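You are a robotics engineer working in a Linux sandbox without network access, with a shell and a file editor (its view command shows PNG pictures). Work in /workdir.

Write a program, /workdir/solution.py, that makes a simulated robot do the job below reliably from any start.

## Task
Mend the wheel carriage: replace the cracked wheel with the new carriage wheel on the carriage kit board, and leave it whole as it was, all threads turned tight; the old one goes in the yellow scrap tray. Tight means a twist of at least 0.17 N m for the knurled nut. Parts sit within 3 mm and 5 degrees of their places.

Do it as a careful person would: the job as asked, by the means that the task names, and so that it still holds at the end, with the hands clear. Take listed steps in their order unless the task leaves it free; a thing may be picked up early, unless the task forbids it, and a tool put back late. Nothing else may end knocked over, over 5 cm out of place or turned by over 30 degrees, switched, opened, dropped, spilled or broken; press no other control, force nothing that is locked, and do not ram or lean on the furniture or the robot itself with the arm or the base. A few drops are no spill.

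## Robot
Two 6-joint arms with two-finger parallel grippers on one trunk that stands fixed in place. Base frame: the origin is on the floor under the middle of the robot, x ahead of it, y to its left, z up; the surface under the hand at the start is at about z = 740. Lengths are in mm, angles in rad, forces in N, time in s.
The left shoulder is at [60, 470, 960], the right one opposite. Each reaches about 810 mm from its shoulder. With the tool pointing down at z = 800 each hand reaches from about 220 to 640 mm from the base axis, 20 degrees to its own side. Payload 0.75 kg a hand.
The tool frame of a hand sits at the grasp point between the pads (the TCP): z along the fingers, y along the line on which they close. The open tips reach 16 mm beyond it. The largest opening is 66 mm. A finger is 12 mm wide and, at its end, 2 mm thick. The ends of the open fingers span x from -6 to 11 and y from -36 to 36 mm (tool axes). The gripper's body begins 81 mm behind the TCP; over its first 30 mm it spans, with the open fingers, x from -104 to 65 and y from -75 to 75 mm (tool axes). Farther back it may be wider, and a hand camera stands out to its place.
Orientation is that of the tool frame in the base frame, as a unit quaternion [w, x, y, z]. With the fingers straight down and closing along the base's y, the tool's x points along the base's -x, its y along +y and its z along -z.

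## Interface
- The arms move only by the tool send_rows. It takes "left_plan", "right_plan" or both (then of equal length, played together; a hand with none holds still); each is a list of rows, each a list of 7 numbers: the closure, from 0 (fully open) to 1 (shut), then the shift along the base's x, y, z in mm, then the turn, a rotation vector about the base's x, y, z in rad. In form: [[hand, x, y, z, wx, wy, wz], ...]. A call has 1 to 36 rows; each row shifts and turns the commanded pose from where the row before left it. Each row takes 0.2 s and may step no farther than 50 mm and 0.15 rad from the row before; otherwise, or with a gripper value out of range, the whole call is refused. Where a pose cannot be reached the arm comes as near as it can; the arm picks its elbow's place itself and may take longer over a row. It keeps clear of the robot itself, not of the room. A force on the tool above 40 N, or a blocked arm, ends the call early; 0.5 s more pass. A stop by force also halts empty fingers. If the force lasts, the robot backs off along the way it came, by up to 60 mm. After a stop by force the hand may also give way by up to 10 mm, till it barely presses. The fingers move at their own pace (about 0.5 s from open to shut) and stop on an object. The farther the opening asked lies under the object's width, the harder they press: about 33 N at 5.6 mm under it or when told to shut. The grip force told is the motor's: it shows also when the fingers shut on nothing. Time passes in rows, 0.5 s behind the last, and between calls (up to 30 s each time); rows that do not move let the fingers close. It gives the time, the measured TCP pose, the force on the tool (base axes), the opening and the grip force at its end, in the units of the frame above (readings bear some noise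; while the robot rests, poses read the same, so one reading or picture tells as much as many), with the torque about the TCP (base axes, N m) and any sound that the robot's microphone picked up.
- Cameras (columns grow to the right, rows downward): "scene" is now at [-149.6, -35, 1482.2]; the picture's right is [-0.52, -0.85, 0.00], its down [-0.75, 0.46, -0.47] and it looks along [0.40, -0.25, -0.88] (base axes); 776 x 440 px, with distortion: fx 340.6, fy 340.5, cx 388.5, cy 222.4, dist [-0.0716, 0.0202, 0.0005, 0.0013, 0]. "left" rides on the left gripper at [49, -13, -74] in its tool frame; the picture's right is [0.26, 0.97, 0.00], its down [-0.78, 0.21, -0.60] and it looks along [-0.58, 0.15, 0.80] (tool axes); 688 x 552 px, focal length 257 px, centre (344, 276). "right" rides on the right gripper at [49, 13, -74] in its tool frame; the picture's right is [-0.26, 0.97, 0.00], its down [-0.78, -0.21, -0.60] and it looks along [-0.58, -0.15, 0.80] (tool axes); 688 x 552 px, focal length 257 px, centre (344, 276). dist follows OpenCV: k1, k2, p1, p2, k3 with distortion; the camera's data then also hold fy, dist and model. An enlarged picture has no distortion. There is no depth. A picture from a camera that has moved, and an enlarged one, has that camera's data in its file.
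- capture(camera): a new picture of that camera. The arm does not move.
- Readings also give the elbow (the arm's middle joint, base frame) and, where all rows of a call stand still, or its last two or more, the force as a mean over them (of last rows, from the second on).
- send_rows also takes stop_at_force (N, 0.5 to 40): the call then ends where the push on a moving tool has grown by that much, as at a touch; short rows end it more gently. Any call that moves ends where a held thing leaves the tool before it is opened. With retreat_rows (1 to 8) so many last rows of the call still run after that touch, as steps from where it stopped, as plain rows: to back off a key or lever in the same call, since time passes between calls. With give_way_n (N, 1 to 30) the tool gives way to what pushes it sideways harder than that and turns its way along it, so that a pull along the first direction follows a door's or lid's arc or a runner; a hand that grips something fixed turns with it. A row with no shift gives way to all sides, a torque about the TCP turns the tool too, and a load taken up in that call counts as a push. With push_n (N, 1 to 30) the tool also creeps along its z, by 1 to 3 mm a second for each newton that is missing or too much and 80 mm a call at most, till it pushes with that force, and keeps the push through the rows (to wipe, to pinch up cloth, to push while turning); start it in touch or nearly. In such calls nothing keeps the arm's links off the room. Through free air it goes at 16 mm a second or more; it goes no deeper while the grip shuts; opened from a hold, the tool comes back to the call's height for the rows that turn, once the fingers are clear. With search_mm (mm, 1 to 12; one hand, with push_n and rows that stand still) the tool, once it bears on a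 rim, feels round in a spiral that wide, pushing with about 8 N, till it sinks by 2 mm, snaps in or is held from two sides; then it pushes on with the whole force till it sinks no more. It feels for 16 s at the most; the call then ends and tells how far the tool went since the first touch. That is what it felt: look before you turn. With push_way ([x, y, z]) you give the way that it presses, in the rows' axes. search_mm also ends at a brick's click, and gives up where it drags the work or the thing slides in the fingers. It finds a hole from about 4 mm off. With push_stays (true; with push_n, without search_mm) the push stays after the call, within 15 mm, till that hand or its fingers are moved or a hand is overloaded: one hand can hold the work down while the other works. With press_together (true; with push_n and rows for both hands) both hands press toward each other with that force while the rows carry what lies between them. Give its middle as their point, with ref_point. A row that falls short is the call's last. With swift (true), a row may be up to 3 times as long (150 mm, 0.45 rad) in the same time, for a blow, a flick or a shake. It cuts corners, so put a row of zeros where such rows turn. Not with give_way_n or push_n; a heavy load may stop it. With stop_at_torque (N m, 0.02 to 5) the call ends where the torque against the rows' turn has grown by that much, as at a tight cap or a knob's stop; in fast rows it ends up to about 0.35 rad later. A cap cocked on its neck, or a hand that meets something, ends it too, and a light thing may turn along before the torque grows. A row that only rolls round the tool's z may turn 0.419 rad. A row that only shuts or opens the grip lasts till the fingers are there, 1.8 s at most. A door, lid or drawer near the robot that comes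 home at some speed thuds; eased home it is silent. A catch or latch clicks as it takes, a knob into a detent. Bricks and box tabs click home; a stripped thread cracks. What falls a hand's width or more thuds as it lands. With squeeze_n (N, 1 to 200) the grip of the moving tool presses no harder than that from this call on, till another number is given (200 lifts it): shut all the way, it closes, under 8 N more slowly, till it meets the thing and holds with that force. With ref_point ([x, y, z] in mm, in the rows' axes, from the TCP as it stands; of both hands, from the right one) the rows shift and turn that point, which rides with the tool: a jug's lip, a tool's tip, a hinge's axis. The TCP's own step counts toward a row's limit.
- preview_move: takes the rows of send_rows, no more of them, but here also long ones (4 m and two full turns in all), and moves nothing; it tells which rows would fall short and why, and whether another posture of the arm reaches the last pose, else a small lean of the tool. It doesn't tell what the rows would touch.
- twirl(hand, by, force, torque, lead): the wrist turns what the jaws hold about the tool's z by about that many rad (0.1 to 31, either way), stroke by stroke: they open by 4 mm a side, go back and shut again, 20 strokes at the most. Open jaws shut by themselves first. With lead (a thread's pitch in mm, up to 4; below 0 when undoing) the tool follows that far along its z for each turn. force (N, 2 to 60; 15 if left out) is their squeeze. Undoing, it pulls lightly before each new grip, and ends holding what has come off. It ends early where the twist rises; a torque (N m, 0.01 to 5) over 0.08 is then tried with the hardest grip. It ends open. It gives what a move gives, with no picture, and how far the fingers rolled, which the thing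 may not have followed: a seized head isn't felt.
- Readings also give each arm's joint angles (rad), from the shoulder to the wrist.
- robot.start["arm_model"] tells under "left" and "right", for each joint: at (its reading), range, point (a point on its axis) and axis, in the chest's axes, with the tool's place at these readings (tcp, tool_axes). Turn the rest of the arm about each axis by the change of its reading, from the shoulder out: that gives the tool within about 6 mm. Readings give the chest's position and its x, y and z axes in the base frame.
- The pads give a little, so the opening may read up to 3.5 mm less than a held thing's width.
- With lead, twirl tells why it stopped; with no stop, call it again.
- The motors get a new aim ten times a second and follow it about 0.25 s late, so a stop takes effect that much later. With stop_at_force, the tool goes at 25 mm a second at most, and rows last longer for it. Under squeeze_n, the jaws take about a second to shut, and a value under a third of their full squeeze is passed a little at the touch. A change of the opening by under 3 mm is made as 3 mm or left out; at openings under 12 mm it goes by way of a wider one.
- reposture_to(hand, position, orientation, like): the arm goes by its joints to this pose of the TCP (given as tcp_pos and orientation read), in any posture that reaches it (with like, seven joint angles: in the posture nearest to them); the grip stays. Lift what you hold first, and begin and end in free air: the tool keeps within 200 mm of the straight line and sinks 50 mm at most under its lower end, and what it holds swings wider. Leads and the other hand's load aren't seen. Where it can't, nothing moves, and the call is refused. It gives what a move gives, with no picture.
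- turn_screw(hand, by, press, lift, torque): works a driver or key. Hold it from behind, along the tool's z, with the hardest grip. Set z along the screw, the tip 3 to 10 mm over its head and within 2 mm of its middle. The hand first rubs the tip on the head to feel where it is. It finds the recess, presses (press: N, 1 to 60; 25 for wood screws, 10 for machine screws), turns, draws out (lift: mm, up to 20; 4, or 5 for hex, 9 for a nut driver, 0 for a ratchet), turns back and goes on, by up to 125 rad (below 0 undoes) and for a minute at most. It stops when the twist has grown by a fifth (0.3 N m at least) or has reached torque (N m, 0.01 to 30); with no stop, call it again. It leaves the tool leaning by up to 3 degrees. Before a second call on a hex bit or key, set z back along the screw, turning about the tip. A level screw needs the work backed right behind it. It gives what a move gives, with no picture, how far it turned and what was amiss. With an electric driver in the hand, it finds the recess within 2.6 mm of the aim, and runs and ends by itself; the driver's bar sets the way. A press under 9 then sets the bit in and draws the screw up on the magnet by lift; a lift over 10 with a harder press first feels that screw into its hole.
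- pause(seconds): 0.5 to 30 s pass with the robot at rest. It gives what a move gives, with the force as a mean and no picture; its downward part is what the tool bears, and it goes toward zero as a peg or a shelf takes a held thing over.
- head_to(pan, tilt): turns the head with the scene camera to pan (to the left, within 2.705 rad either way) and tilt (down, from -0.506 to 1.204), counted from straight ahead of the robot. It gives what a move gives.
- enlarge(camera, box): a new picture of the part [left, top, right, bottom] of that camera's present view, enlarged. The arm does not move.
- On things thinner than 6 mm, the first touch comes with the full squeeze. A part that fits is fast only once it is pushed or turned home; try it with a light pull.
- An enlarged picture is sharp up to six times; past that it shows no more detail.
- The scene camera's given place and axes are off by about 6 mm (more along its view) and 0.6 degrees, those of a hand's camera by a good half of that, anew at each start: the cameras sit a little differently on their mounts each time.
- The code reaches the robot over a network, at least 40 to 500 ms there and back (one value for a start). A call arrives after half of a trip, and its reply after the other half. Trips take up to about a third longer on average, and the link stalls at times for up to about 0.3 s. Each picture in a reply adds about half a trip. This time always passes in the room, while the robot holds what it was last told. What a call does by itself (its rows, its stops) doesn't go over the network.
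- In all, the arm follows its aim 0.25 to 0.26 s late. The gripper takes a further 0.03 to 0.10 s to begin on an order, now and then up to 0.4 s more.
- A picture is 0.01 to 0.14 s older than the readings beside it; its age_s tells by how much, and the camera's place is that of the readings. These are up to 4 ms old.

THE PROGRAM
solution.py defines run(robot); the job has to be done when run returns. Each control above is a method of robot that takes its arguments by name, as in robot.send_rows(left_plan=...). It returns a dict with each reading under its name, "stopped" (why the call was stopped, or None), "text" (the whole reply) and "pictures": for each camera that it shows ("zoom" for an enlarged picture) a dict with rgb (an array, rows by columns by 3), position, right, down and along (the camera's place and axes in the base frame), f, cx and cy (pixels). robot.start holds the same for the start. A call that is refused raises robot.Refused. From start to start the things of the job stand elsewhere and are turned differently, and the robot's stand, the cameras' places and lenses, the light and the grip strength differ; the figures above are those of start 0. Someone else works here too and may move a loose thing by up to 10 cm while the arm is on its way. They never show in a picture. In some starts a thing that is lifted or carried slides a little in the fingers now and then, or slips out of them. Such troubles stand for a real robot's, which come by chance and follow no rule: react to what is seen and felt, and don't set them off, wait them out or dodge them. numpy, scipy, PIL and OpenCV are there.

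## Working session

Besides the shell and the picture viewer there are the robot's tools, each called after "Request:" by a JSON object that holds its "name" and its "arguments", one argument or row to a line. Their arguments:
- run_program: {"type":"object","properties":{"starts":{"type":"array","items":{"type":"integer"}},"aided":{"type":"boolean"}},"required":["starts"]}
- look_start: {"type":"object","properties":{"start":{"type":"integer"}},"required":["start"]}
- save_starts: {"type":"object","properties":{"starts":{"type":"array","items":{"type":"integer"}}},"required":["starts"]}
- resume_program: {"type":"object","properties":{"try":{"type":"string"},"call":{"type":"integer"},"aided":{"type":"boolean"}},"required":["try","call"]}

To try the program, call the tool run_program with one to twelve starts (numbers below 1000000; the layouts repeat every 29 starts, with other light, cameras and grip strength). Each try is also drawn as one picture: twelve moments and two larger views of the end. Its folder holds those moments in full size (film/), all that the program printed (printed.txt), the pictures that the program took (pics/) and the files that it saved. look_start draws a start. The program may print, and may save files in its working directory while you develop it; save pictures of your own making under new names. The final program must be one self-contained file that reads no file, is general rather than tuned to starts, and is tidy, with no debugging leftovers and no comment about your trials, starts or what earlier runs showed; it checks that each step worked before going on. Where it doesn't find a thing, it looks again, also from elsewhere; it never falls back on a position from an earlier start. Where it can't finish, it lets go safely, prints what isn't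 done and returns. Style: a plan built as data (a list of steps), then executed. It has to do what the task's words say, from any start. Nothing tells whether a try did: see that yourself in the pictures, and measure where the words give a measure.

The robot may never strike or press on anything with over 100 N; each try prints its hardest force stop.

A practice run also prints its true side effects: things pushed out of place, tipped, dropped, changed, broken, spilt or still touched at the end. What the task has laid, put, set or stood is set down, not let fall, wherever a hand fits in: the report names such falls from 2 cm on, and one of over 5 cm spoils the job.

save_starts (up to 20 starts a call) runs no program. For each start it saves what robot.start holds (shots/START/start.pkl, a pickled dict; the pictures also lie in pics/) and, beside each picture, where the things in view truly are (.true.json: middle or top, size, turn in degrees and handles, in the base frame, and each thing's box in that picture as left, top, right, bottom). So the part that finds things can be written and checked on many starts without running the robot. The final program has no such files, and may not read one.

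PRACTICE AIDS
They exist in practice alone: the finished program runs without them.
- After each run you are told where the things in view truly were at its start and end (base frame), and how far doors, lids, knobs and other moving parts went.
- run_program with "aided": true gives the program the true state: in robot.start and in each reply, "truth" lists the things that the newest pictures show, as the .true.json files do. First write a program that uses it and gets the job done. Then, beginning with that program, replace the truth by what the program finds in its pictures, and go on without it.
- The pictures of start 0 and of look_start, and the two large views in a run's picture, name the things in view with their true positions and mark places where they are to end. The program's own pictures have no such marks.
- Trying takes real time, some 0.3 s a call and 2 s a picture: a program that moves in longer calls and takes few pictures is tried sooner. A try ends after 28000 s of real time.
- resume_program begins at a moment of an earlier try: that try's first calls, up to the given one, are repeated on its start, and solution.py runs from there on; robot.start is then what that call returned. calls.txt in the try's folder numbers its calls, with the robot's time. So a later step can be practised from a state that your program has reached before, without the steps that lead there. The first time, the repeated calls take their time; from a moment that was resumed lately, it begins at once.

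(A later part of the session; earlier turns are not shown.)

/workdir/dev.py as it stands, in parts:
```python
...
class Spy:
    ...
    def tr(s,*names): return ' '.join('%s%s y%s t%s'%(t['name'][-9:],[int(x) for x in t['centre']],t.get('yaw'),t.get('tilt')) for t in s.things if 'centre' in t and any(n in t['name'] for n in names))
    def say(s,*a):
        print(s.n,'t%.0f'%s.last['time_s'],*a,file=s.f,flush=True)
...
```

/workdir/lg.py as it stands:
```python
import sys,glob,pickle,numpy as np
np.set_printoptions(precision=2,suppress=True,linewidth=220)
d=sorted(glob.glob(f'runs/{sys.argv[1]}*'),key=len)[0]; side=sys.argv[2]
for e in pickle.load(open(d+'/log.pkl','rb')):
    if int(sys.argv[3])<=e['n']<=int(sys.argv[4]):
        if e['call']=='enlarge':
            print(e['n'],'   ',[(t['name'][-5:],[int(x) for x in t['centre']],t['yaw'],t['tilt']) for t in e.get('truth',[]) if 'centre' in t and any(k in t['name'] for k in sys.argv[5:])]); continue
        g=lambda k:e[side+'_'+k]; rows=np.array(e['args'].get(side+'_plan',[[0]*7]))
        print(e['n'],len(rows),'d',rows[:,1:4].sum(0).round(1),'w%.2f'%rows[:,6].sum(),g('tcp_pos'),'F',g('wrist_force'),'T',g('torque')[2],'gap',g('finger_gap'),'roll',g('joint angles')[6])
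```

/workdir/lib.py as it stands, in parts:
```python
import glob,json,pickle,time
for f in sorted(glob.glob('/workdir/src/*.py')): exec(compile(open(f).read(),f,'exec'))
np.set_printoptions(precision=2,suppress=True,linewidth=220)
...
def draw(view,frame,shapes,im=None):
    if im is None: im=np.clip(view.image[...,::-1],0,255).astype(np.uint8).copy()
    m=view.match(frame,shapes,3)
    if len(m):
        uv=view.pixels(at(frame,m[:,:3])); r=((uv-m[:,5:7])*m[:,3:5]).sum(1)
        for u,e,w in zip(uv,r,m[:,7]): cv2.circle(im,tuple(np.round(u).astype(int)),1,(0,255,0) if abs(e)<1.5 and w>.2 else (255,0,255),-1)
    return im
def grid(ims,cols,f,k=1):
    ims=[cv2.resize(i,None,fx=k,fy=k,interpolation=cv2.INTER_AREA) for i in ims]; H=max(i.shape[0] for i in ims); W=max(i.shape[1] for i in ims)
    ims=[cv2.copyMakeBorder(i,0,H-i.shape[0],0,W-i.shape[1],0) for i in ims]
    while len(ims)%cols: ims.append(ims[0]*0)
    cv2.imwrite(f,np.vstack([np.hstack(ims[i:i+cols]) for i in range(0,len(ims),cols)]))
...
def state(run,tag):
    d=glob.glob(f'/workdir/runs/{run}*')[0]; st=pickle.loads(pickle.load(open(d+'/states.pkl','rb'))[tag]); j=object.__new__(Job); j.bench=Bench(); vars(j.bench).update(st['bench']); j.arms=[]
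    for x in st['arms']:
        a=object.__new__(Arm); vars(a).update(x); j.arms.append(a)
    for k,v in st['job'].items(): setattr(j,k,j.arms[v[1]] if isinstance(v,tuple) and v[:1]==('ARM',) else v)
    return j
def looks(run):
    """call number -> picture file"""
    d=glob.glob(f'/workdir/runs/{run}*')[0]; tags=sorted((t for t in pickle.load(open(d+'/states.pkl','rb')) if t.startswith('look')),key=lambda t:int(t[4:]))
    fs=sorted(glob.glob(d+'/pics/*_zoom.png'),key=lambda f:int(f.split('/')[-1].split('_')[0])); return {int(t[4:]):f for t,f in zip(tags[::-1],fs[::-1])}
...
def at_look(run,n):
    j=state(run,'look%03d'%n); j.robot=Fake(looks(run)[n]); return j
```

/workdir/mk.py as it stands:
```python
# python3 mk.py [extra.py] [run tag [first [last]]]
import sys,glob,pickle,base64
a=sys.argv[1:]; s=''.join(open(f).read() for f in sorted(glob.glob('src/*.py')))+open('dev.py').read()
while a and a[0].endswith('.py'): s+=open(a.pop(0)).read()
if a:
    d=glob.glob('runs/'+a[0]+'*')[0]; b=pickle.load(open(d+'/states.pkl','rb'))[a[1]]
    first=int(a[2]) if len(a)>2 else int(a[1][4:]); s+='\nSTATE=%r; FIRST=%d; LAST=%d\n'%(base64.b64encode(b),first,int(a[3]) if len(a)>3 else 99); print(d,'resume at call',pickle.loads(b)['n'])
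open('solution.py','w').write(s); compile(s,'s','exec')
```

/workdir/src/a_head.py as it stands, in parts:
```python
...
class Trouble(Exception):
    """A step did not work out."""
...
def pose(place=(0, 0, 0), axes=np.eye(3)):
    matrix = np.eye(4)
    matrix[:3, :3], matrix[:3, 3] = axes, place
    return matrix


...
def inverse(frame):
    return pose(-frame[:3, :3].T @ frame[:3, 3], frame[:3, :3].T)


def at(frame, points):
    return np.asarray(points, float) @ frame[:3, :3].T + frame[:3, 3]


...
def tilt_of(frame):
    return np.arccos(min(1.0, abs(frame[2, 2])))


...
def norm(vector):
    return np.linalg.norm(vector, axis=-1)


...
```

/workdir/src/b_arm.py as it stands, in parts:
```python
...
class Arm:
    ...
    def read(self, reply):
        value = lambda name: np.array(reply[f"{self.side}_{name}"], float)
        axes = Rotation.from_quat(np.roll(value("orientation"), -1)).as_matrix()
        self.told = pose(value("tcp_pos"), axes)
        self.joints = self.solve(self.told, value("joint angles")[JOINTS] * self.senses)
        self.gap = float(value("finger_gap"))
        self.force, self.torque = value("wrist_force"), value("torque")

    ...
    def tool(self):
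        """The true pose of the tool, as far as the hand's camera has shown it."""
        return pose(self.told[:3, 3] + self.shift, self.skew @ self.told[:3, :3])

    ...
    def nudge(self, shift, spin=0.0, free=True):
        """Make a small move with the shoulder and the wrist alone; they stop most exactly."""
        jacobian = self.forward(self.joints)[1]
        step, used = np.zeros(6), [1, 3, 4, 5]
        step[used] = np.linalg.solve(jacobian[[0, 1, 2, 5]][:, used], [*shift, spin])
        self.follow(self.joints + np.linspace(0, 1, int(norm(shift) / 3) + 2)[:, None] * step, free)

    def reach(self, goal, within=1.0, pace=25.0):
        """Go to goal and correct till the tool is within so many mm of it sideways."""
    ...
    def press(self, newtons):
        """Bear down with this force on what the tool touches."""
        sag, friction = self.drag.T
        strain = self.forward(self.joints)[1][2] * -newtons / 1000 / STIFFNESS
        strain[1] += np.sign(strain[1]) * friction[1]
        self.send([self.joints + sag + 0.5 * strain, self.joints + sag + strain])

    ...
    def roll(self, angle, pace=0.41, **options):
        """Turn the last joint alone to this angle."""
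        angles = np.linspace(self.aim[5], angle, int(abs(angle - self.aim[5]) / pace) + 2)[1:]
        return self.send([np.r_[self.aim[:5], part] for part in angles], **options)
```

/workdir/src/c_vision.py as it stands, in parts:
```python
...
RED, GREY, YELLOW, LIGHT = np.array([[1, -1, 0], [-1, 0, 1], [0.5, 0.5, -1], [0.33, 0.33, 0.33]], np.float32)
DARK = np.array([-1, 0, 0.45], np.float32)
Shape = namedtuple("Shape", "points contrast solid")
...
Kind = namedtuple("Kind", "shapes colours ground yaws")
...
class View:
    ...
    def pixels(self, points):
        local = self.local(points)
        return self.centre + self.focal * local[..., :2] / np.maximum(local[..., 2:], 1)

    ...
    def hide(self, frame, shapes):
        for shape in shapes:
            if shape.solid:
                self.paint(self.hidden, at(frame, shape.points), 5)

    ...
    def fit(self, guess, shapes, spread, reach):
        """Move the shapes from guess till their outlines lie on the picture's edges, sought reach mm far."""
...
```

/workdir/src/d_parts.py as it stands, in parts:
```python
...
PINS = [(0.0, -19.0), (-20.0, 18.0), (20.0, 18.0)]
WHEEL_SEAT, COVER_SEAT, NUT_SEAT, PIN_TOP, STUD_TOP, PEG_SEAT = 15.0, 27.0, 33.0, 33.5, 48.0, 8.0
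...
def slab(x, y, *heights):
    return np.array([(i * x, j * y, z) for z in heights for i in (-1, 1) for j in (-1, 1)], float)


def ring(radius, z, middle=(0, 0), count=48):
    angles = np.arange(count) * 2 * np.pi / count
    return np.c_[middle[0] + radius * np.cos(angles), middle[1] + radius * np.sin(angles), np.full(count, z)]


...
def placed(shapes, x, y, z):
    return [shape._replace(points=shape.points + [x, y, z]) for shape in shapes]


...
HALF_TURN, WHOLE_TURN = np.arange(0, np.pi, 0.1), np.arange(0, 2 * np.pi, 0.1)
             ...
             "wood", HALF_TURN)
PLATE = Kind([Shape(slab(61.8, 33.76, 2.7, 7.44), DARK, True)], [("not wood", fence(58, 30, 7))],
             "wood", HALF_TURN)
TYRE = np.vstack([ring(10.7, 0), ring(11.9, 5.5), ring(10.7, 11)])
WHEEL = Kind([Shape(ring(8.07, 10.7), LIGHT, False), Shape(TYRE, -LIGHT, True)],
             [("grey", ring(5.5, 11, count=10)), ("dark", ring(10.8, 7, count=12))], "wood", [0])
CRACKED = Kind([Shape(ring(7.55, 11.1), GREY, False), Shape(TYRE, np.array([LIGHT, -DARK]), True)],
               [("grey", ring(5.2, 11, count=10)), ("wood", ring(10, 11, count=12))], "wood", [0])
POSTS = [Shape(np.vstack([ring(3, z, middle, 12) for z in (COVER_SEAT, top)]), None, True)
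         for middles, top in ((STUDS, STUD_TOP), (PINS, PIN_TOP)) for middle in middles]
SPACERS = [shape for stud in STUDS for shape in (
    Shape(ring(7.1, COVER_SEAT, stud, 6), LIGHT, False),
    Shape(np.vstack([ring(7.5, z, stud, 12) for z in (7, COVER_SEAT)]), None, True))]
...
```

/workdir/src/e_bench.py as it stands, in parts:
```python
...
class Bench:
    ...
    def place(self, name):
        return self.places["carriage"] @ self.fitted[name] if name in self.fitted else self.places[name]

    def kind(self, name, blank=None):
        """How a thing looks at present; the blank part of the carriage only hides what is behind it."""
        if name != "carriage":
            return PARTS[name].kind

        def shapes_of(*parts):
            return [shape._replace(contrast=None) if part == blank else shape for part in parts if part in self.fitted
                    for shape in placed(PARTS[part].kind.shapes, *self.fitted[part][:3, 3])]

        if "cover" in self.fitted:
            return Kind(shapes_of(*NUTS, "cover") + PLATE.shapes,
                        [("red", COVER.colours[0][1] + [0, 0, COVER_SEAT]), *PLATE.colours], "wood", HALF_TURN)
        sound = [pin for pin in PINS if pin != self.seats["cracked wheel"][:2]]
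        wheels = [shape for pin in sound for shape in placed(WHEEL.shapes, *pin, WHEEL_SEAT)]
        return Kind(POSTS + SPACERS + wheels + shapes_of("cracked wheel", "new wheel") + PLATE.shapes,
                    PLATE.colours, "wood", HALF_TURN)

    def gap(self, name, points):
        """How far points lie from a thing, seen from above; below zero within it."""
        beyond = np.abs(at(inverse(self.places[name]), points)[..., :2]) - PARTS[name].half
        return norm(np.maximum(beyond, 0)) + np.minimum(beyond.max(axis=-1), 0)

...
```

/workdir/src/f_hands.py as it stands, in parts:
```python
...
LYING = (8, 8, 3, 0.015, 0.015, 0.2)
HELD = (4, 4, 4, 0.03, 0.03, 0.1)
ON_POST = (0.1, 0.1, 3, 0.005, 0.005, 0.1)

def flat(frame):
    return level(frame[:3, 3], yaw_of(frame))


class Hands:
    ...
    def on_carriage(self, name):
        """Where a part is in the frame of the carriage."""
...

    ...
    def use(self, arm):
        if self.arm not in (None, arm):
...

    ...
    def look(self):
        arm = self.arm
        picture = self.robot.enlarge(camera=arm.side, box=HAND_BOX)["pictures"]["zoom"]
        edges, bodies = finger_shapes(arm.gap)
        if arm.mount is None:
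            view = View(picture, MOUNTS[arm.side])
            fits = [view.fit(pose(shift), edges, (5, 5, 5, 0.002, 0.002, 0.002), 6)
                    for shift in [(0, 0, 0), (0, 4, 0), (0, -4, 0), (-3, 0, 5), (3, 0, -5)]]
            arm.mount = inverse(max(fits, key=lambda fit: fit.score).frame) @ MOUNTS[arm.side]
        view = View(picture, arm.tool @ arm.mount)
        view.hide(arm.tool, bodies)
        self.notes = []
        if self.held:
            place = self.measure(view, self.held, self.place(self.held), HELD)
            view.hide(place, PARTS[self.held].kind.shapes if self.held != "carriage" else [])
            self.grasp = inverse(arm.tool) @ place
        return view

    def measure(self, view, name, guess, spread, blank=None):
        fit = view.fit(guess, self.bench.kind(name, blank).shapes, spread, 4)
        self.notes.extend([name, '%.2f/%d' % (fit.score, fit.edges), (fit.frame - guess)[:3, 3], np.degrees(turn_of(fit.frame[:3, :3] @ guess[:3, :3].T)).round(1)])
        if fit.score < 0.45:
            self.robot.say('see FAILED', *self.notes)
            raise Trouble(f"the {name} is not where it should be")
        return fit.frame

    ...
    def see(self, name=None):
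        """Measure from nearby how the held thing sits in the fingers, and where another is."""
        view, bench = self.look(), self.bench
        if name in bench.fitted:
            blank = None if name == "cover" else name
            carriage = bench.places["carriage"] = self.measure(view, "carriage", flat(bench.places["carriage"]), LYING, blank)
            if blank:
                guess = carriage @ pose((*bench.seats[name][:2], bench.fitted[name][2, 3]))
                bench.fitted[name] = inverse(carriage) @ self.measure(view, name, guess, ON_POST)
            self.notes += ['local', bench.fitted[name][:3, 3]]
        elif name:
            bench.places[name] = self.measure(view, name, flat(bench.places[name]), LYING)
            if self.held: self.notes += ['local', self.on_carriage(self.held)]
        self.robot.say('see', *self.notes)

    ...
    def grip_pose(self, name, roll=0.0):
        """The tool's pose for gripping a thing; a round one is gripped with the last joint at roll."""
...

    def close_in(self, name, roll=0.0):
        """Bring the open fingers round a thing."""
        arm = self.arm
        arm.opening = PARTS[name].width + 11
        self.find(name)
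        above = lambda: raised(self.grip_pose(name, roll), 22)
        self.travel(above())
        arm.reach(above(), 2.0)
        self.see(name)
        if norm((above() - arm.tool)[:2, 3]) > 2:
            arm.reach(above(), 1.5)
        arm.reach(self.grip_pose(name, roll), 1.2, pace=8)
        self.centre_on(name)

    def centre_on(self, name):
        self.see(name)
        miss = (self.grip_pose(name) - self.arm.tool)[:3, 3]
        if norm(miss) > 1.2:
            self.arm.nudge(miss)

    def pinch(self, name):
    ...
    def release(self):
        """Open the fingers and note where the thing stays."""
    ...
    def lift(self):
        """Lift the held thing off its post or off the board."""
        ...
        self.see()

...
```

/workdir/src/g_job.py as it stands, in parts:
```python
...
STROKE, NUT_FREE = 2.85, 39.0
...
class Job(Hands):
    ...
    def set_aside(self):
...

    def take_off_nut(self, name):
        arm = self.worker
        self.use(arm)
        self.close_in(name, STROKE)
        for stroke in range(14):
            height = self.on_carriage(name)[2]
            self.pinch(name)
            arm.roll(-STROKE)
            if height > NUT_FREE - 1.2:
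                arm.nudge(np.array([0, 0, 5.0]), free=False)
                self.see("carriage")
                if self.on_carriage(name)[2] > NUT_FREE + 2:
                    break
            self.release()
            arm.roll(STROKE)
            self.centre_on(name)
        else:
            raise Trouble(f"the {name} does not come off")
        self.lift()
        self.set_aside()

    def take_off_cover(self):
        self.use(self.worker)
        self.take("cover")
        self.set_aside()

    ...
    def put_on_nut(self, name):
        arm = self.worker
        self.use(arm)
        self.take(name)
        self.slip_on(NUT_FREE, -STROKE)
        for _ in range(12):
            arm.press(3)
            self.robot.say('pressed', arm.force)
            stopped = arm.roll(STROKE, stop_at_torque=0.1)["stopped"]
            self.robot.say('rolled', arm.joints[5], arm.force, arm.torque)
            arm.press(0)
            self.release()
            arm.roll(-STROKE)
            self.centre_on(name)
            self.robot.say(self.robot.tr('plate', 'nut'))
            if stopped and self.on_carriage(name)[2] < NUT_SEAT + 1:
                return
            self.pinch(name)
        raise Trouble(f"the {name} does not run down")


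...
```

```bash
cd /workdir && sed -i "s#d=glob.glob(f'/workdir/runs/{run}\*')\[0\]#d=sorted(glob.glob(f'/workdir/runs/{run}*'),key=len)[0]#" lib.py && sed -i "s#d=glob.glob('runs/'+a\[0\]+'\*')\[0\]#d=sorted(glob.glob('runs/'+a[0]+'*'),key=len)[0]#" mk.py && python3 - <<'EOF'
from lib import *
L=looks('020_start1'); ims=[]
for n in(105,110,113,118,121,126):
    im=cv2.imread(L[n])[250:450,210:440]; ims.append(cv2.resize(im,None,fx=1.6,fy=1.6,interpolation=cv2.INTER_CUBIC))
for run,n in(('020_start0',181),('020_start16',155),('020_start17',175)):
    j=at_look(run,n); v=j.look(); b=j.bench; C=v.fit(flat(b.places['carriage']),b.kind('carriage','cracked wheel').shapes,LYING,4).frame; F=C@pose(b.seats['cracked wheel'])
    im=draw(v,C,b.kind('carriage').shapes); u=v.pixels(F[:3,3]).astype(int); ims.append(cv2.resize(im[u[1]-80:u[1]+120,u[0]-115:u[0]+115],None,fx=1.6,fy=1.6,interpolation=cv2.INTER_CUBIC))
grid(ims,3,'v/a.png')
EOF
grep -o "open nut.*in tool\|knurled ', \[376.0, -7[0-9.]*, [0-9.]*\]" runs/015_start26/dev.txt | tail -8
```

```text
knurled ', [376.0, -79.0, 798.0]
open nut 0.84 in carriage [47.5  0.2 39.1] in tool
knurled ', [376.0, -79.0, 798.0]
open nut 0.91 in carriage [47.76  0.23 38.94] in tool
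knurled ', [376.0, -79.0, 799.0]
open nut 0.87 in carriage [47.5  0.1 39.1] in tool
knurled ', [376.0, -79.0, 798.0]
knurled ', [376.0, -79.0, 798.0]
```

View /workdir/v/a.png

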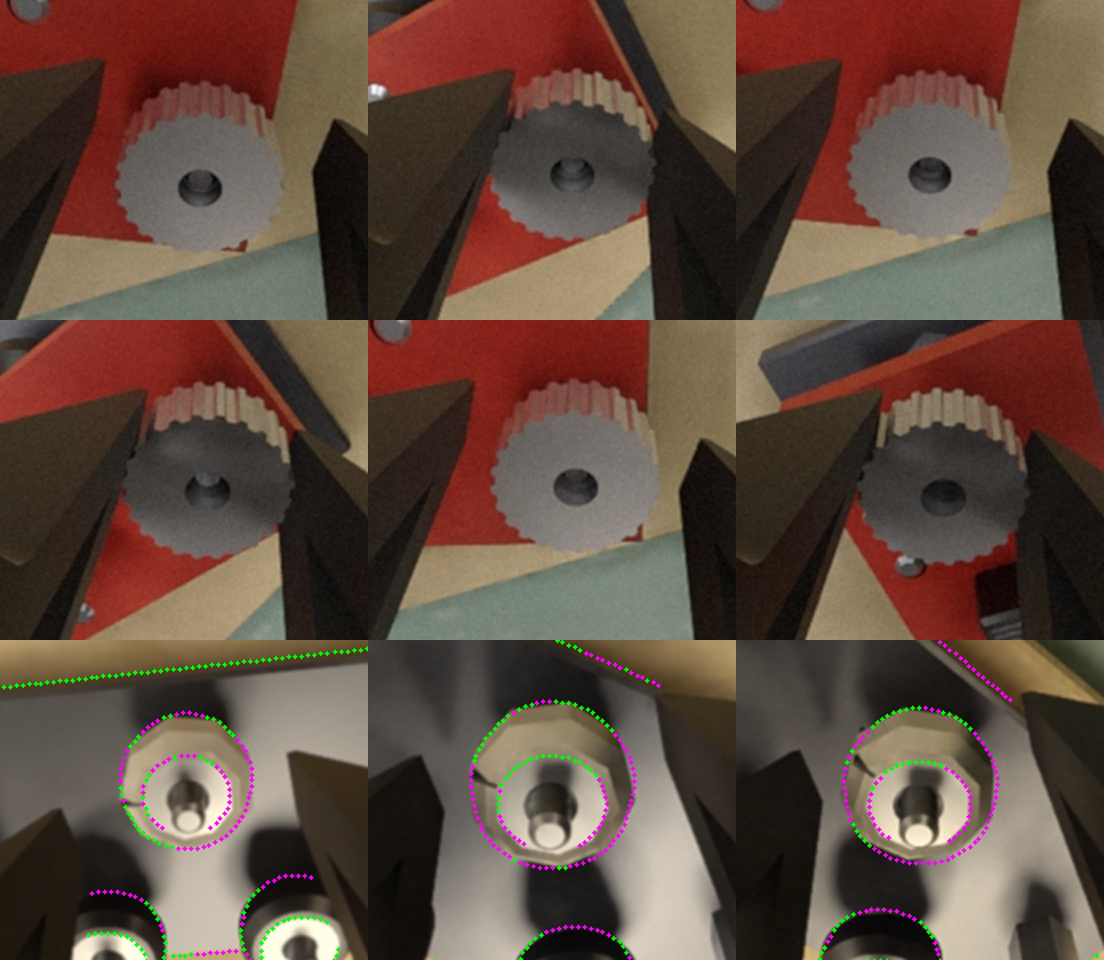

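```bash
cd /workdir && python3 - <<'EOF'
from lib import *
for run in('020_start1','020_start0','020_start17'):
    out=[]
    for n in sorted(looks(run)):
        j=state(run,'look%03d'%n); a=j.arm
        if a is not None and abs(a.joints[5])>2.5: out.append((n,np.degrees(-a.tool[:2,2]).round(1).tolist(),np.degrees(j.bench.places['carriage'][:2,2]).round(1).tolist() if 'carriage' in j.bench.places else 0))
    print(run,' '.join('%d:%s/%s'%o for o in out[-14:]).replace(', ',','))
EOF
```

```text
020_start1 59:[-0.5,-0.6]/[0.1,-0.3] 64:[-0.4,-0.7]/[0.2,0.0] 66:[-0.7,-0.3]/[0.2,-0.2] 79:[-0.0,0.3]/[0.0,-0.0] 82:[0.5,0.5]/[0.6,-0.2] 87:[0.4,0.3]/[0.6,-0.3] 93:[0.3,0.6]/[0.7,-0.3] 99:[0.3,0.3]/[0.8,-0.3] 105:[0.1,0.5]/[0.8,-0.4] 110:[0.9,0.1]/[1.1,-0.6] 113:[0.7,0.1]/[1.2,-0.1] 118:[1.2,-0.7]/[1.2,-0.6] 121:[1.1,-0.5]/[1.0,-0.0] 126:[1.1,-0.6]/[1.2,-0.2]
020_start0 79:[0.5,1.1]/[1.0,0.9] 84:[0.3,0.8]/[0.1,0.5] 86:[0.0,0.4]/[0.3,0.4] 100:[-0.1,-0.2]/[0.0,-0.0] 103:[0.0,-0.0]/[-0.1,0.5] 108:[-0.6,-0.4]/[0.4,0.7] 114:[-0.4,-0.1]/[0.1,0.9] 120:[-0.5,-0.2]/[0.1,0.8] 126:[-0.2,-0.4]/[0.1,0.9] 132:[0.3,-0.0]/[0.2,0.9] 137:[0.9,0.8]/[0.1,0.8] 140:[1.1,0.9]/[-0.0,0.4] 145:[0.6,0.7]/[0.2,0.8] 147:[0.1,0.3]/[0.0,0.3]
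020_start17 73:[1.2,1.2]/[-0.4,-0.2] 76:[0.9,1.0]/[-0.1,-0.6] 80:[1.1,0.9]/[-0.5,-0.3] 82:[1.0,0.8]/[-0.2,-0.3] 98:[0.0,-0.1]/[0.0,-0.0] 101:[-0.3,-0.5]/[-0.8,-0.6] 106:[-0.4,-0.5]/[-0.9,-0.5] 112:[-0.2,-0.4]/[-0.9,-0.5] 117:[-0.3,-0.4]/[-1.1,-0.5] 123:[-0.2,-0.2]/[-1.0,-0.5] 128:[-0.2,-0.1]/[-0.9,-0.5] 134:[-0.1,0.0]/[-0.7,-0.5] 138:[-0.2,-0.1]/[-0.9,-0.5] 140:[-0.4,-0.3]/[-0.4,0.1]
```

```bash
cd /workdir && cat > t4.py <<'EOF'
from lib import *
items=[]
for run,k in(('016_start0',5),('016_start16',5),('016_start19',5),('020_start0',2),('020_start16',2),('020_start17',2)):
    for n in list(looks(run))[:k]:
        j=at_look(run,n); v=j.look(); items.append((j,v))
hub=lambda:[s for p in PINS[1:] for s in placed([WHEEL.shapes[0],WHEEL.shapes[1]._replace(contrast=None)],*p,15)]
old=placed([CRACKED.shapes[1]._replace(contrast=None)],*PINS[0],15)
for name,c in(('DARK',DARK),('D+G',np.array([DARK,GREY])),('GREY',GREY),('D+1.5G',np.array([DARK,1.5*GREY]))):
    S=POSTS+SPACERS+hub()+old+[PLATE.shapes[0]._replace(contrast=c)]
    f=[v.fit(flat(j.bench.places['carriage']),S,LYING,5) for j,v in items]; print(name,np.array([x.score for x in f]),'z',np.std([x.frame[2,3] for x in f]).round(2))
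for name,c0,c1 in(('G',GREY,None),('G+L',np.array([GREY,LIGHT]),None),('G+L,both',np.array([GREY,LIGHT]),np.array([LIGHT,-LIGHT]))):
    sc=[];e=[]
    for (j,v),x in zip(items,f):
        h=v.hidden.copy(); v.hide(x.frame,POSTS); g=v.fit(x.frame@pose((1,-18,15)),[CRACKED.shapes[0]._replace(contrast=c0),CRACKED.shapes[1]._replace(contrast=c1)],(3,3,.5,.01,.01,.1),4); v.hidden=h
        sc.append(g.score); e.append(norm(at(inverse(x.frame),g.frame[:3,3])[:2]-PINS[0]))
    print(name,np.array(sc),'\n   err',np.array(e))
EOF
python3 t4.py
```

```text
DARK [0.97 0.97 0.98 0.99 1.   0.99 1.   0.95 0.95 1.   1.   0.95 0.81 0.77 0.99 0.96 1.   0.69 0.94 0.73 0.75] z 0.31
D+G [0.97 0.97 0.98 0.98 1.   0.99 1.   0.96 1.   1.   1.   0.95 0.97 0.97 0.99 0.99 1.   0.69 0.94 0.73 1.  ] z 0.38
GREY [0.97 0.97 0.99 0.95 1.   0.99 1.   0.97 0.97 1.   1.   0.95 0.94 0.97 1.   0.97 1.   0.86 0.93 0.75 0.99] z 0.48
D+1.5G [0.97 0.97 0.98 0.95 1.   0.99 1.   0.97 0.97 1.   1.   0.95 0.94 0.98 1.   0.97 1.   0.86 0.93 0.75 0.99] z 0.49
G [1.   1.   1.   0.9  1.   1.   1.   1.   1.   1.   1.   1.   1.   1.   1.   0.22 1.   0.21 0.94 0.36 0.88] 
   err [0.01 0.14 0.07 0.83 0.15 0.04 0.09 0.12 0.52 0.05 0.2  0.25 0.5  0.37 0.24 3.25 0.33 2.68 0.5  0.98 0.26]
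G+L [0.36 0.3  0.34 0.77 0.29 0.32 0.28 0.33 0.4  0.32 0.36 1.   0.23 0.29 0.35 0.72 0.39 0.45 0.34 0.78 0.33] 
   err [3.97 4.32 3.28 0.75 3.89 4.13 3.93 2.9  3.35 4.01 4.02 0.25 3.16 3.17 4.45 0.71 3.74 1.43 2.82 0.18 3.31]
G+L,both [0.8  0.89 0.93 0.65 1.   0.8  0.86 0.9  0.76 1.   0.81 0.8  0.9  0.71 1.   0.7  0.99 0.54 0.77 0.58 0.7 ] 
   err [0.02 0.15 0.1  0.88 0.28 0.1  0.18 0.13 0.59 0.17 0.25 0.24 0.44 0.34 0.33 0.81 0.38 1.17 0.54 0.16 0.2 ]
```

```bash
cd /workdir && cat > ed.py <<'EOF'
def sub(f,a,b):
    s=open(f).read(); assert a in s,(f,a); open(f,'w').write(s.replace(a,b))
def between(f,a,b,new):
    s=open(f).read(); i=s.index(a); j=s.index(b,i) if b else len(s); open(f,'w').write(s[:i]+new+s[j:])
A,B,C,D,E,F,G=['/workdir/src/'+x for x in('a_head.py','b_arm.py','c_vision.py','d_parts.py','e_bench.py','f_hands.py','g_job.py')]
EOF
python3 - <<'EOF'
from ed import *
sub(D,"Shape(slab(61.8, 33.76, 2.7, 7.44), DARK, True)","Shape(slab(61.8, 33.76, 2.7, 7.44), [DARK, GREY], True)")
sub(D,"Shape(ring(7.55, 11.1), GREY, False), Shape(TYRE, np.array([LIGHT, -DARK]), True)","Shape(ring(7.55, 11.1), [GREY, LIGHT], False), Shape(TYRE, [LIGHT, -LIGHT], True)")
between(E,"        sound = [pin","    def gap(",'''        sound = [WHEEL.shapes[0], Shape(TYRE, None, True)]
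        wheels = [shape for pin in PINS if pin != self.seats["new wheel"][:2]
                  for shape in placed(sound, *pin, WHEEL_SEAT)]
        return Kind(POSTS + SPACERS + wheels + shapes_of("cracked wheel", "new wheel") + PLATE.shapes,
                    PLATE.colours, "wood", HALF_TURN)

''')
sub(F,"ON_POST = (0.1, 0.1, 3, 0.005, 0.005, 0.1)","ON_POST = (0.6, 0.6, 2, 0.005, 0.005, 0.1)")
sub(F,'blank = None if name == "cover" else name','blank = None if name in ("cover", "cracked wheel") else name')
sub(F,'''        if norm(miss) > 1.2:
            self.arm.nudge(miss)
''','''        if tilt_of(self.arm.tool @ inverse(goal)) > 0.018:
            self.robot.say('straighten')
            self.arm.reach(goal, 1.2, pace=8)
        elif norm(miss) > 1.2:
            self.arm.nudge(miss)
''')
sub(F,'''    def centre_on(self, name):
        self.see(name)
        miss = (self.grip_pose(name) - self.arm.tool)[:3, 3]
''','''    def centre_on(self, name, roll):
        self.see(name)
        goal = self.grip_pose(name, roll)
        miss = (goal - self.arm.tool)[:3, 3]
''')
sub(F,"        self.centre_on(name)\n","        self.centre_on(name, roll)\n")
between(G,"    def take_off_nut(","    def take_off_cover",'''    def stroke(self, way, push, **options):
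        """Turn the held nut as far as the wrist goes, pressing the carriage on the board so that it stays."""
        self.arm.press(push)
        self.robot.say('pressed', self.arm.force)
        stopped = self.arm.roll(way * STROKE, **options)["stopped"]
        self.robot.say('rolled', self.arm.joints[5], self.arm.force, self.arm.torque)
        self.arm.press(0)
        return stopped

    def regrip(self, way):
        name = self.held
        self.release()
        self.arm.roll(-way * STROKE)
        self.centre_on(name, -way * STROKE)
        self.robot.say(self.robot.tr('plate', 'nut'))

    def take_off_nut(self, name):
        arm = self.worker
        self.use(arm)
        self.close_in(name, STROKE)
        for stroke in range(14):
            self.pinch(name)
            self.stroke(-1, 3)
            if stroke >= 6:
                arm.nudge(np.array([0, 0, 7.0]), free=False)
                self.see("carriage")
                if self.on_carriage(name)[2] > NUT_FREE + 2.5:
                    break
            self.regrip(-1)
        else:
            raise Trouble(f"the {name} does not come off")
        self.lift()
        self.set_aside()

''')
between(G,"        for _ in range(12):\n            arm.press(3)","\n\nPLAN",'''        for stroke in range(12):
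            stopped = self.stroke(1, 3, stop_at_torque=0.1)
            self.regrip(1)
            if stopped and self.on_carriage(name)[2] < NUT_SEAT + 1.8:
                return
            self.pinch(name)
        raise Trouble(f"the {name} does not run down")
''')
sub(F,'''            place = self.measure(view, self.held, self.place(self.held), HELD)
''','''            place = self.measure(view, self.held, self.place(self.held), HELD)
''')
sub(F,"if fit.score < 0.45:","if fit.score < 0.35:")
EOF
python3 mk.py
```

```text
(no output)
```

Request:
{"name": "run_program", "arguments": {
  "starts": [0,1,16,17],
  "aided": true
}}

```text
start 0: the program ran to its end; ended at 496 s after 263 calls; force stops 0; side effects: vc cover is still touched; picture: runs/021_start0/film.png
truly, at the start (base frame, mm): carriage plate middle [438.0, -22.0, 776.0], turned -51.0 degrees; carriage wheel middle [378.0, -207.0, 766.0], turned -88.0 degrees; carriage cover middle [438.0, -22.0, 789.0], turned -51.0 degrees; knurled nut middle [408.0, 16.0, 792.0], turned -51.0 degrees; knurled nut middle [468.0, -59.0, 792.0], turned -51.0 degrees; cracked wheel middle [423.0, -34.0, 772.0], turned -51.0 degrees; yellow scrap tray top [368.0, -298.0, 756.0], turned -124.0 degrees; scrap tray middle [368.0, -298.0, 765.0], turned -124.0 degrees; carriage kit board middle [412.0, -65.0, 752.0], turned -88.0 degrees
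truly, at the end (base frame, mm): carriage plate middle [406.0, -52.0, 776.0], turned -51.0 degrees; carriage wheel middle [408.0, -25.0, 772.0], turned -51.0 degrees; carriage wheel middle [433.0, -56.0, 772.0], turned -51.0 degrees; carriage wheel middle [392.0, -63.0, 773.0], turned -72.0 degrees; carriage cover middle [345.0, -102.0, 817.0], turned -50.0 degrees; knurled nut middle [342.0, -102.0, 759.0], turned -105.0 degrees; knurled nut middle [451.0, -158.0, 759.0], turned -109.0 degrees; cracked wheel middle [359.0, -302.0, 761.0], turned -73.0 degrees; yellow scrap tray top [368.0, -298.0, 756.0], turned -124.0 degrees; carriage kit board middle [412.0, -65.0, 752.0], turned -88.0 degrees; scrap tray middle [368.0, -298.0, 765.0], turned -124.0 degrees; leaflet middle [725.0, 0.0, 873.0], turned -90.0 degrees
EXC          ~~~~~~~~~~~~~^^^^^^^^^^^^^^^^^^^^^^^^^^^
  File "solution.py", line 695, in pick_out
    raise Trouble(f"the {name} is not where it was")
<run_path>.Trouble: the carriage is not where it was

start 1: the program ran to its end; ended at 137 s after 80 calls; force stops 0; side effects: vc nut is still touched; picture: runs/021_start1/film.png
truly, at the start (base frame, mm): carriage plate middle [435.0, 79.0, 776.0], turned -114.0 degrees; carriage wheel middle [470.0, -133.0, 766.0], turned -86.0 degrees; carriage cover middle [435.0, 79.0, 789.0], turned -114.0 degrees; knurled nut middle [455.0, 123.0, 792.0], turned -114.0 degrees; knurled nut middle [416.0, 35.0, 792.0], turned -114.0 degrees; cracked wheel middle [418.0, 86.0, 772.0], turned -114.0 degrees; yellow scrap tray top [536.0, -224.0, 756.0], turned -86.0 degrees; carriage kit board middle [501.0, 10.0, 752.0], turned -86.0 degrees; scrap tray middle [536.0, -224.0,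 765.0], turned -86.0 degrees
truly, at the end (base frame, mm): carriage plate middle [436.0, 76.0, 776.0], turned -110.0 degrees; carriage wheel middle [460.0, 88.0, 772.0], turned -111.0 degrees; carriage wheel middle [446.0, 51.0, 772.0], turned -111.0 degrees; carriage wheel middle [470.0, -133.0, 766.0], turned -86.0 degrees; carriage cover middle [436.0, 76.0, 789.0], turned -110.0 degrees; knurled nut middle [452.0, 121.0, 798.0], turned -15.0 degrees; knurled nut middle [419.0, 31.0, 792.0], turned -110.0 degrees; cracked wheel middle [418.0, 83.0, 772.0], turned -111.0 degrees; yellow scrap tray top [536.0, -224.0, 756.0], turned -86.0 degrees; carriage kit board middle [501.0, 10.0, 752.0], turned -86.0 degrees; scrap tray middle [536.0, -224.0, 765.0], turned -86.0 degrees; leaflet middle [791.0, -69.0, 873.0], turned -89.0 degrees; turntable kit board middle [725.0, 230.0, 522.0], turned 180.0 degrees; solder station middle [8.0, -740.0, 918.0], turned 90.0 degrees
EXC  {self.side} arm was stopped: {reply['stopped']}")
<run_path>.Trouble: the left arm was stopped: stopped in row 5 (left hand): the held thing left the tool; the commanded pose is now the measured one

start 16: the program ran to its end; ended at 377 s after 227 calls; force stops 0; side effects: vc wheel is still touched; picture: runs/021_start16/film.png
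truly, at the start (base frame, mm): carriage plate middle [335.0, -125.0, 776.0], turned -80.0 degrees; carriage wheel middle [349.0, -102.0, 772.0], turned -80.0 degrees; carriage wheel middle [356.0, -141.0, 772.0], turned -80.0 degrees; carriage wheel middle [369.0, -252.0, 766.0], turned -89.0 degrees; carriage cover middle [335.0, -125.0, 789.0], turned -80.0 degrees; knurled nut middle [327.0, -78.0, 792.0], turned -80.0 degrees; knurled nut middle [343.0, -172.0, 792.0], turned -80.0 degrees; cracked wheel middle [316.0, -128.0, 772.0], turned -80.0 degrees; yellow scrap tray top [482.0, -238.0, 756.0], turned 64.0 degrees; carriage kit board middle [406.0, -111.0, 752.0], turned -89.0 degrees; scrap tray middle [482.0, -238.0, 765.0], turned 64.0 degrees; leaflet middle [701.0, 57.0, 873.0], turned -82.0 degrees; microfibre cloth middle [605.0, -609.0, 762.0], its own corners [[598.0, -582.0, 741.0], [566.0, -686.0, 741.0], [697.0, -631.0, 741.0], [665.0, -501.0, 741.0]], 21% lying open
truly, at the end (base frame, mm): carriage plate middle [335.0, -125.0, 776.0], turned -80.0 degrees; carriage wheel middle [349.0, -102.0, 772.0], turned -80.0 degrees; carriage wheel middle [356.0, -141.0, 772.0], turned -80.0 degrees; carriage wheel middle [318.0, -126.0, 787.0], turned -61.0 degrees; carriage cover middle [337.0, -340.0, 762.0], turned -80.0 degrees; knurled nut middle [420.0, -111.0, 759.0], turned -135.0 degrees; knurled nut middle [308.0, -235.0, 759.0], turned -128.0 degrees; cracked wheel middle [479.0, -242.0, 761.0], turned -104.0 degrees; yellow scrap tray top [482.0, -238.0, 756.0], turned 64.0 degrees; carriage kit board middle [406.0, -111.0, 752.0], turned -89.0 degrees; scrap tray middle [482.0, -238.0, 765.0], turned 64.0 degrees; leaflet middle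 [701.0, 57.0, 873.0], turned -82.0 degrees
EXC lf.held, self.place(self.held), HELD)
  File "solution.py", line 677, in measure
    raise Trouble(f"the {name} is not where it should be")
<run_path>.Trouble: the new wheel is not where it should be

start 17: the program ran to its end; ended at 359 s after 213 calls; force stops 0; side effects: none; picture: runs/021_start17/film.png
truly, at the start (base frame, mm): carriage plate middle [407.0, -53.0, 776.0], turned -91.0 degrees; carriage wheel middle [443.0, -189.0, 766.0], turned -90.0 degrees; carriage cover middle [407.0, -53.0, 789.0], turned -91.0 degrees; knurled nut middle [408.0, -5.0, 792.0], turned -91.0 degrees; knurled nut middle [407.0, -101.0, 792.0], turned -91.0 degrees; cracked wheel middle [388.0, -53.0, 772.0], turned -91.0 degrees; yellow scrap tray top [576.0, -6.0, 756.0], turned -4.0 degrees; carriage kit board middle [484.0, -50.0, 752.0], turned -90.0 degrees; scrap tray middle [576.0, -6.0, 765.0], turned -4.0 degrees
truly, at the end (base frame, mm): carriage plate middle [387.0, -72.0, 776.0], turned -90.0 degrees; carriage wheel middle [405.0, -52.0, 772.0], turned -90.0 degrees; carriage wheel middle [405.0, -91.0, 772.0], turned -90.0 degrees; carriage wheel middle [443.0, -189.0, 766.0], turned -90.0 degrees; carriage cover middle [495.0, -184.0, 762.0], turned -90.0 degrees; knurled nut middle [476.0, -86.0, 759.0], turned -146.0 degrees; knurled nut middle [373.0, -183.0, 759.0], turned -139.0 degrees; cracked wheel middle [568.0, -1.0, 761.0], turned -89.0 degrees; yellow scrap tray top [575.0, -3.0, 756.0], turned -4.0 degrees; scrap tray middle [575.0, -3.0, 765.0], turned -4.0 degrees; carriage kit board middle [484.0, -50.0, 752.0], turned -90.0 degrees; leaflet middle [765.0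, -37.0, 873.0], turned -91.0 degrees; turntable kit board middle [725.0, 230.0, 522.0], turned 180.0 degrees; workshop stool middle [840.0, -150.0, 299.0], turned -70.0 degrees
EXC ^^^^^^^^^^^^^^^^^^^^^^^^^^^^^^^^^
  File "solution.py", line 677, in measure
    raise Trouble(f"the {name} is not where it should be")
<run_path>.Trouble: the cracked wheel is not where it should be
```

```bash
cd /workdir && cat > sh.sh <<'EOF'
#!/bin/bash
# sh.sh run from to [width] : shortened dev.txt between call numbers
d=$(ls -d runs/$1* | awk '{print length, $0}' | sort -n | head -1 | cut -d' ' -f2)
awk -v a=${2:-0} -v b=${3:-99999} '$1+0>=a && $1+0<=b && $2 ~ /^t/' $d/dev.txt | grep -E "${5:-.}" | sed 's/first nut/n1/g; s/second nut/n2/g; s/carriage/C/g; s/cracked wheel/ow/g; s/new wheel/nw/g; s/urled nut/N/g; s/age plate/P/g; s/  */ /g; s/\[ /[/g; s/ \]/]/g; s/ t[0-9]* / /' | cut -c1-${4:-200}
EOF
./sh.sh 021_start0 200 263; echo; ./sh.sh 021_start1 62 80;  python3 lg.py 021_start1 left 74 80 plate nut; echo; ./sh.sh 021_start16 212 227; echo; ./sh.sh 021_start17 202 213
```

```text
200 see cover 1.00/264 [-0.22 -0.39 -0.23] [-0.5 -0.1 -0.2]
200 === step 5 put the ow in the scrap tray
203 pick C 0.84 [0.62 0.61 1. 1.] 312 [406.91 -53.93 751.67] moved [-1.11 -0.76 -0.23] yaw -51.2
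207 see C 0.87/268 [0.58 0.64 0.14] [-0.5 0.1 0.2] local [0. -19. 15.]
209 see C 0.85/289 [0.32 0.91 0.08] [-0.3 -0. 0.] local [0. -19. 15.]
210 pinch ow 22.4 [0.22 0. 16.92]
212 see ow 0.64/62 [0.09 0.06 0.52] [0.2 -0.5 0.1]
215 pick tray 0.62 [1. 1. 1. 1.] 203 [367.87 -298.89 751.97] moved [5.95 -3.44 -0.03] yaw 55.5
217 see ow 0.73/71 [0.14 0.05 -0.17] [0.1 -0.2 0.2]
219 put ow [-1.62 0.09 -0.49] [0. -1.2 0.]
222 see ow 0.42/45 [1.5 0.46 1.57] [-0. -0. 1.1]
222 === step 6 fit the nw
225 pick nw 0.60 [1. 1.] 76 [378.48 -207.68 759.8] moved [6.06 -3.73 -0.2] yaw -0.3
228 see nw 0.69/75 [-0.14 0.28 -0.08] [-0. 0. 0.5]
232 see nw 0.63/80 [-0.07 -0.06 0.42] [-0.1 0.2 -0.6]
233 pinch nw 22.7 [-0.71 0. 16.83]
235 see nw 0.71/72 [-0.36 -0.37 0.41] [-0.4 0.8 -0.]
238 pick C 0.61 [0.71 0.71 0.96 0.96] 161 [406.86 -53.57 751.7] moved [-0.96 -1.19 -0.2] yaw -51.2
242 see nw 0.64/65 [-0.12 -0.09 0.19] [-0.1 0.2 -0.1] C 0.95/190 [0.26 -0. -0.19] [-0.3 0.1 0.1] local [-0.53 -19.33 37.79]
242 miss [0.58 -0.21 -1.29] -0.00
244 lowered [-0.68 -19.05 16.19] [-3.1 -3.7 -0.3]
245 see nw 0.52/53 [0.07 0.04 -0.21] [-0.2 0.1 0.1] C 0.97/198 [-0.04 0.3 0.12] [-0.2 0. -0.] local [-0.4 -19.1 15.89]
248 see C 0.96/213 [-0.02 0.04 -0.05] [-0.2 0.1 0.1] nw 0.73/82 [-0.08 0.42 -0.19] [-0. 0. -0.6] local [-0.37 -18.8 15.7]
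248 === step 7 put the cover back
251 pick cover 0.97 [0.86 0.86 1. 1.] 244 [472.37 -257.26 751.81] moved [-0.98 -0.57 0.05] yaw -51.6
254 see cover 1.00/249 [0.22 1.05 0.24] [0.1 0.2 0.1]
257 see cover 1.00/246 [0.67 0.39 -0.32] [0.1 0.2 0.1]
258 pinch cover 13.2 [0.07 0. 24.33]
260 see cover 0.96/219 [-0.15 -0.12 0.22] [0.3 -0.2 0.2]
263 pick C 0.42 [0.5 0.48 0.36 0.37] 174 [396.92 -37.21 748.55] moved [-10.14 16.02 -3.04] yaw 128.9
263 EXC ~~~~~~^^^^^^^^^^^

62 rolled -2.837408911252399 [-4.7 3.2 8.1] [0.06 -0.09 -0.09]
66 see C 0.95/345 [0.53 -0.07 -0.02] [-0.1 0.2 -0.] n1 0.82/80 [-0.13 0.04 -0.3] [-0. -0. 0.9] local [-47.99 -0.14 38.7]
67 P[435, 78, 776] y-114.0 t0 N[455, 122, 797] y43.0 t0 N[416, 34, 792] y-114.0 t0
68 pinch n1 23.0 [-1.58 0. 19.06]
69 pressed [1.5 -3. 8.5]
70 rolled -2.842866116517833 [-1.6 0.5 7.3] [0.06 0.06 -0.08]
73 see n1 0.93/67 [-0.7 0.58 -1.13] [-0.4 -0. 0.1] C 0.98/355 [0.24 -0.55 -0.19] [0.1 -0.1 -0.1] local [-48.78 -1.47 41.4]
76 see C 0.92/337 [-0.48 0.63 0.31] [-0.1 0.2 0.3] n1 0.84/80 [0.04 -0.09 -1.79] [-0. -0. -0.4] local [-47.94 0.07 39.61]
77 P[435, 78, 776] y-113.0 t0 N[454, 122, 798] y8.0 t0 N[416, 34, 792] y-113.0 t0
78 pinch n1 22.8 [-0.08 0. 20.36]
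79 pressed [-0.3 0.9 8.1]
80 TXT send_rows stopped in row 5 (left hand): the held thing left the tool; the commanded pose is now the measured one
80 EXC .py", line 924, in take_off_nut
74 1 d [0. 0. 0.] w0.00 [454.8, 122.0, 815.7] F [2.4, -2.0, -0.7] T -0.08 gap 34.9 roll 2.85
75 14 d [-0. -0.  0.] w-5.69 [454.8, 121.9, 816.9] F [-3.3, 2.7, -1.0] T 0.07 gap 34.9 roll -2.84
76     [('plate', [435, 78, 776], -113.0, 0), ('d nut', [454, 122, 798], 8.0, 0), ('d nut', [416, 34, 792], -113.0, 0)]
77 6 d [-0.6  1.1 -6.3] w0.01 [454.5, 122.8, 813.9] F [-2.4, 2.3, 0.0] T -0.08 gap 34.9 roll -2.84
78 1 d [0. 0. 0.] w0.00 [455.4, 122.2, 813.8] F [-2.5, 2.9, -0.3] T -0.07 gap 22.8 roll -2.84
79 2 d [ -2.3   2.5 -11.5] w-0.00 [455.4, 122.2, 813.6] F [-0.3, 0.9, 8.1] T 0.05 gap 22.8 roll -2.84
80 14 d [ 0.  0. -0.] w5.68 [466.8, 134.6, 812.0] F [4.0, -3.1, 1.1] T 0.02 gap 0.0 roll -0.963

212 pick C 0.62 [0.75 0.76 0.98 0.98] 199 [335.21 -123.78 752.27] moved [0.8 0.43 -0.64] yaw -80.2
216 see nw 0.81/84 [-0.1 -0.1 0.19] [-0.3 0.2 -0.3] C 0.90/193 [0.28 -0.23 -0.68] [0.3 -0.1 0.1] local [-1.19 -20.03 38.98]
216 miss [1.23 -0.98 -2.48] -0.00
218 see nw 0.79/82 [-0.01 0.04 -0.02] [0. 0.1 -0.1] C 0.91/200 [0.18 -0.11 -0.22] [0.1 -0.2 -0.] local [-0.1 -18. 37.38]
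218 miss [-0.96 -0.27 -0.88] -0.00
220 see nw 0.80/83 [0.04 0.02 -0.08] [-0. -0. 0.] C 0.88/183 [-0.04 0.04 0.06] [0.3 -0.1 0.1] local [0.99 -19.89 35.57]
220 miss [0.7 1.12 0.94] -0.00
222 see nw 0.80/83 [0. 0.01 -0.] [0. -0. -0.] C 0.89/189 [0.06 0.11 0.05] [0.2 -0.2 -0.2] local [0.7 -19.27 36.02]
222 miss [0.14 0.73 0.49] -0.00
224 see nw 0.80/83 [0. -0. 0.] [0. 0. 0.] C 0.90/192 [-0.06 -0.01 -0.06] [0.2 -0.2 0.] local [0.6 -19.2 36.07]
224 miss [0.09 0.63 0.43] -0.00
226 lowered [-3.35 -16.85 28.33] [-6.9 -8. 19.2]
227 see FAILED nw 0.19/19 [0.33 -0.75 -0.78] [-0. -0. -0.3]
227 EXC say('=== step',i,title); action(job,*args)

202 see ow 0.62/60 [-0.16 -0.38 0.03] [0.1 -0.4 0.1]
205 pick tray 0.48 [0.79 0.79 0.79 0.79] 157 [576.36 -5.35 748.66] moved [9.36 -1.35 -3.34] yaw 176.2
207 see ow 0.77/75 [0.7 0.44 -0.57] [0.1 -0. -0.1]
210 put ow [5.29 5.49 5.48] [10.3 7.8 2.3]
213 see FAILED ow 0.29/30 [-1.58 1.45 -2.03] [-0. 0. -0.7]
213 EXC in run
```

```bash
cd /workdir && python3 - <<'EOF'
from lib import *
ims=[]
for run,k in(('021_start0',[0,3,5,6]),('021_start16',[0,1,2,3]),('021_start17',[0,1,2,3])):
    L=looks(run); N=list(L)
    for i in k: im=cv2.imread(L[N[i]]); cv2.putText(im,'%s %d'%(run,N[i]),(5,30),0,1,(0,255,255),2); ims.append(im)
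grid(ims,4,'v/a.png',.5)
EOF
```

```text
(no output)
```

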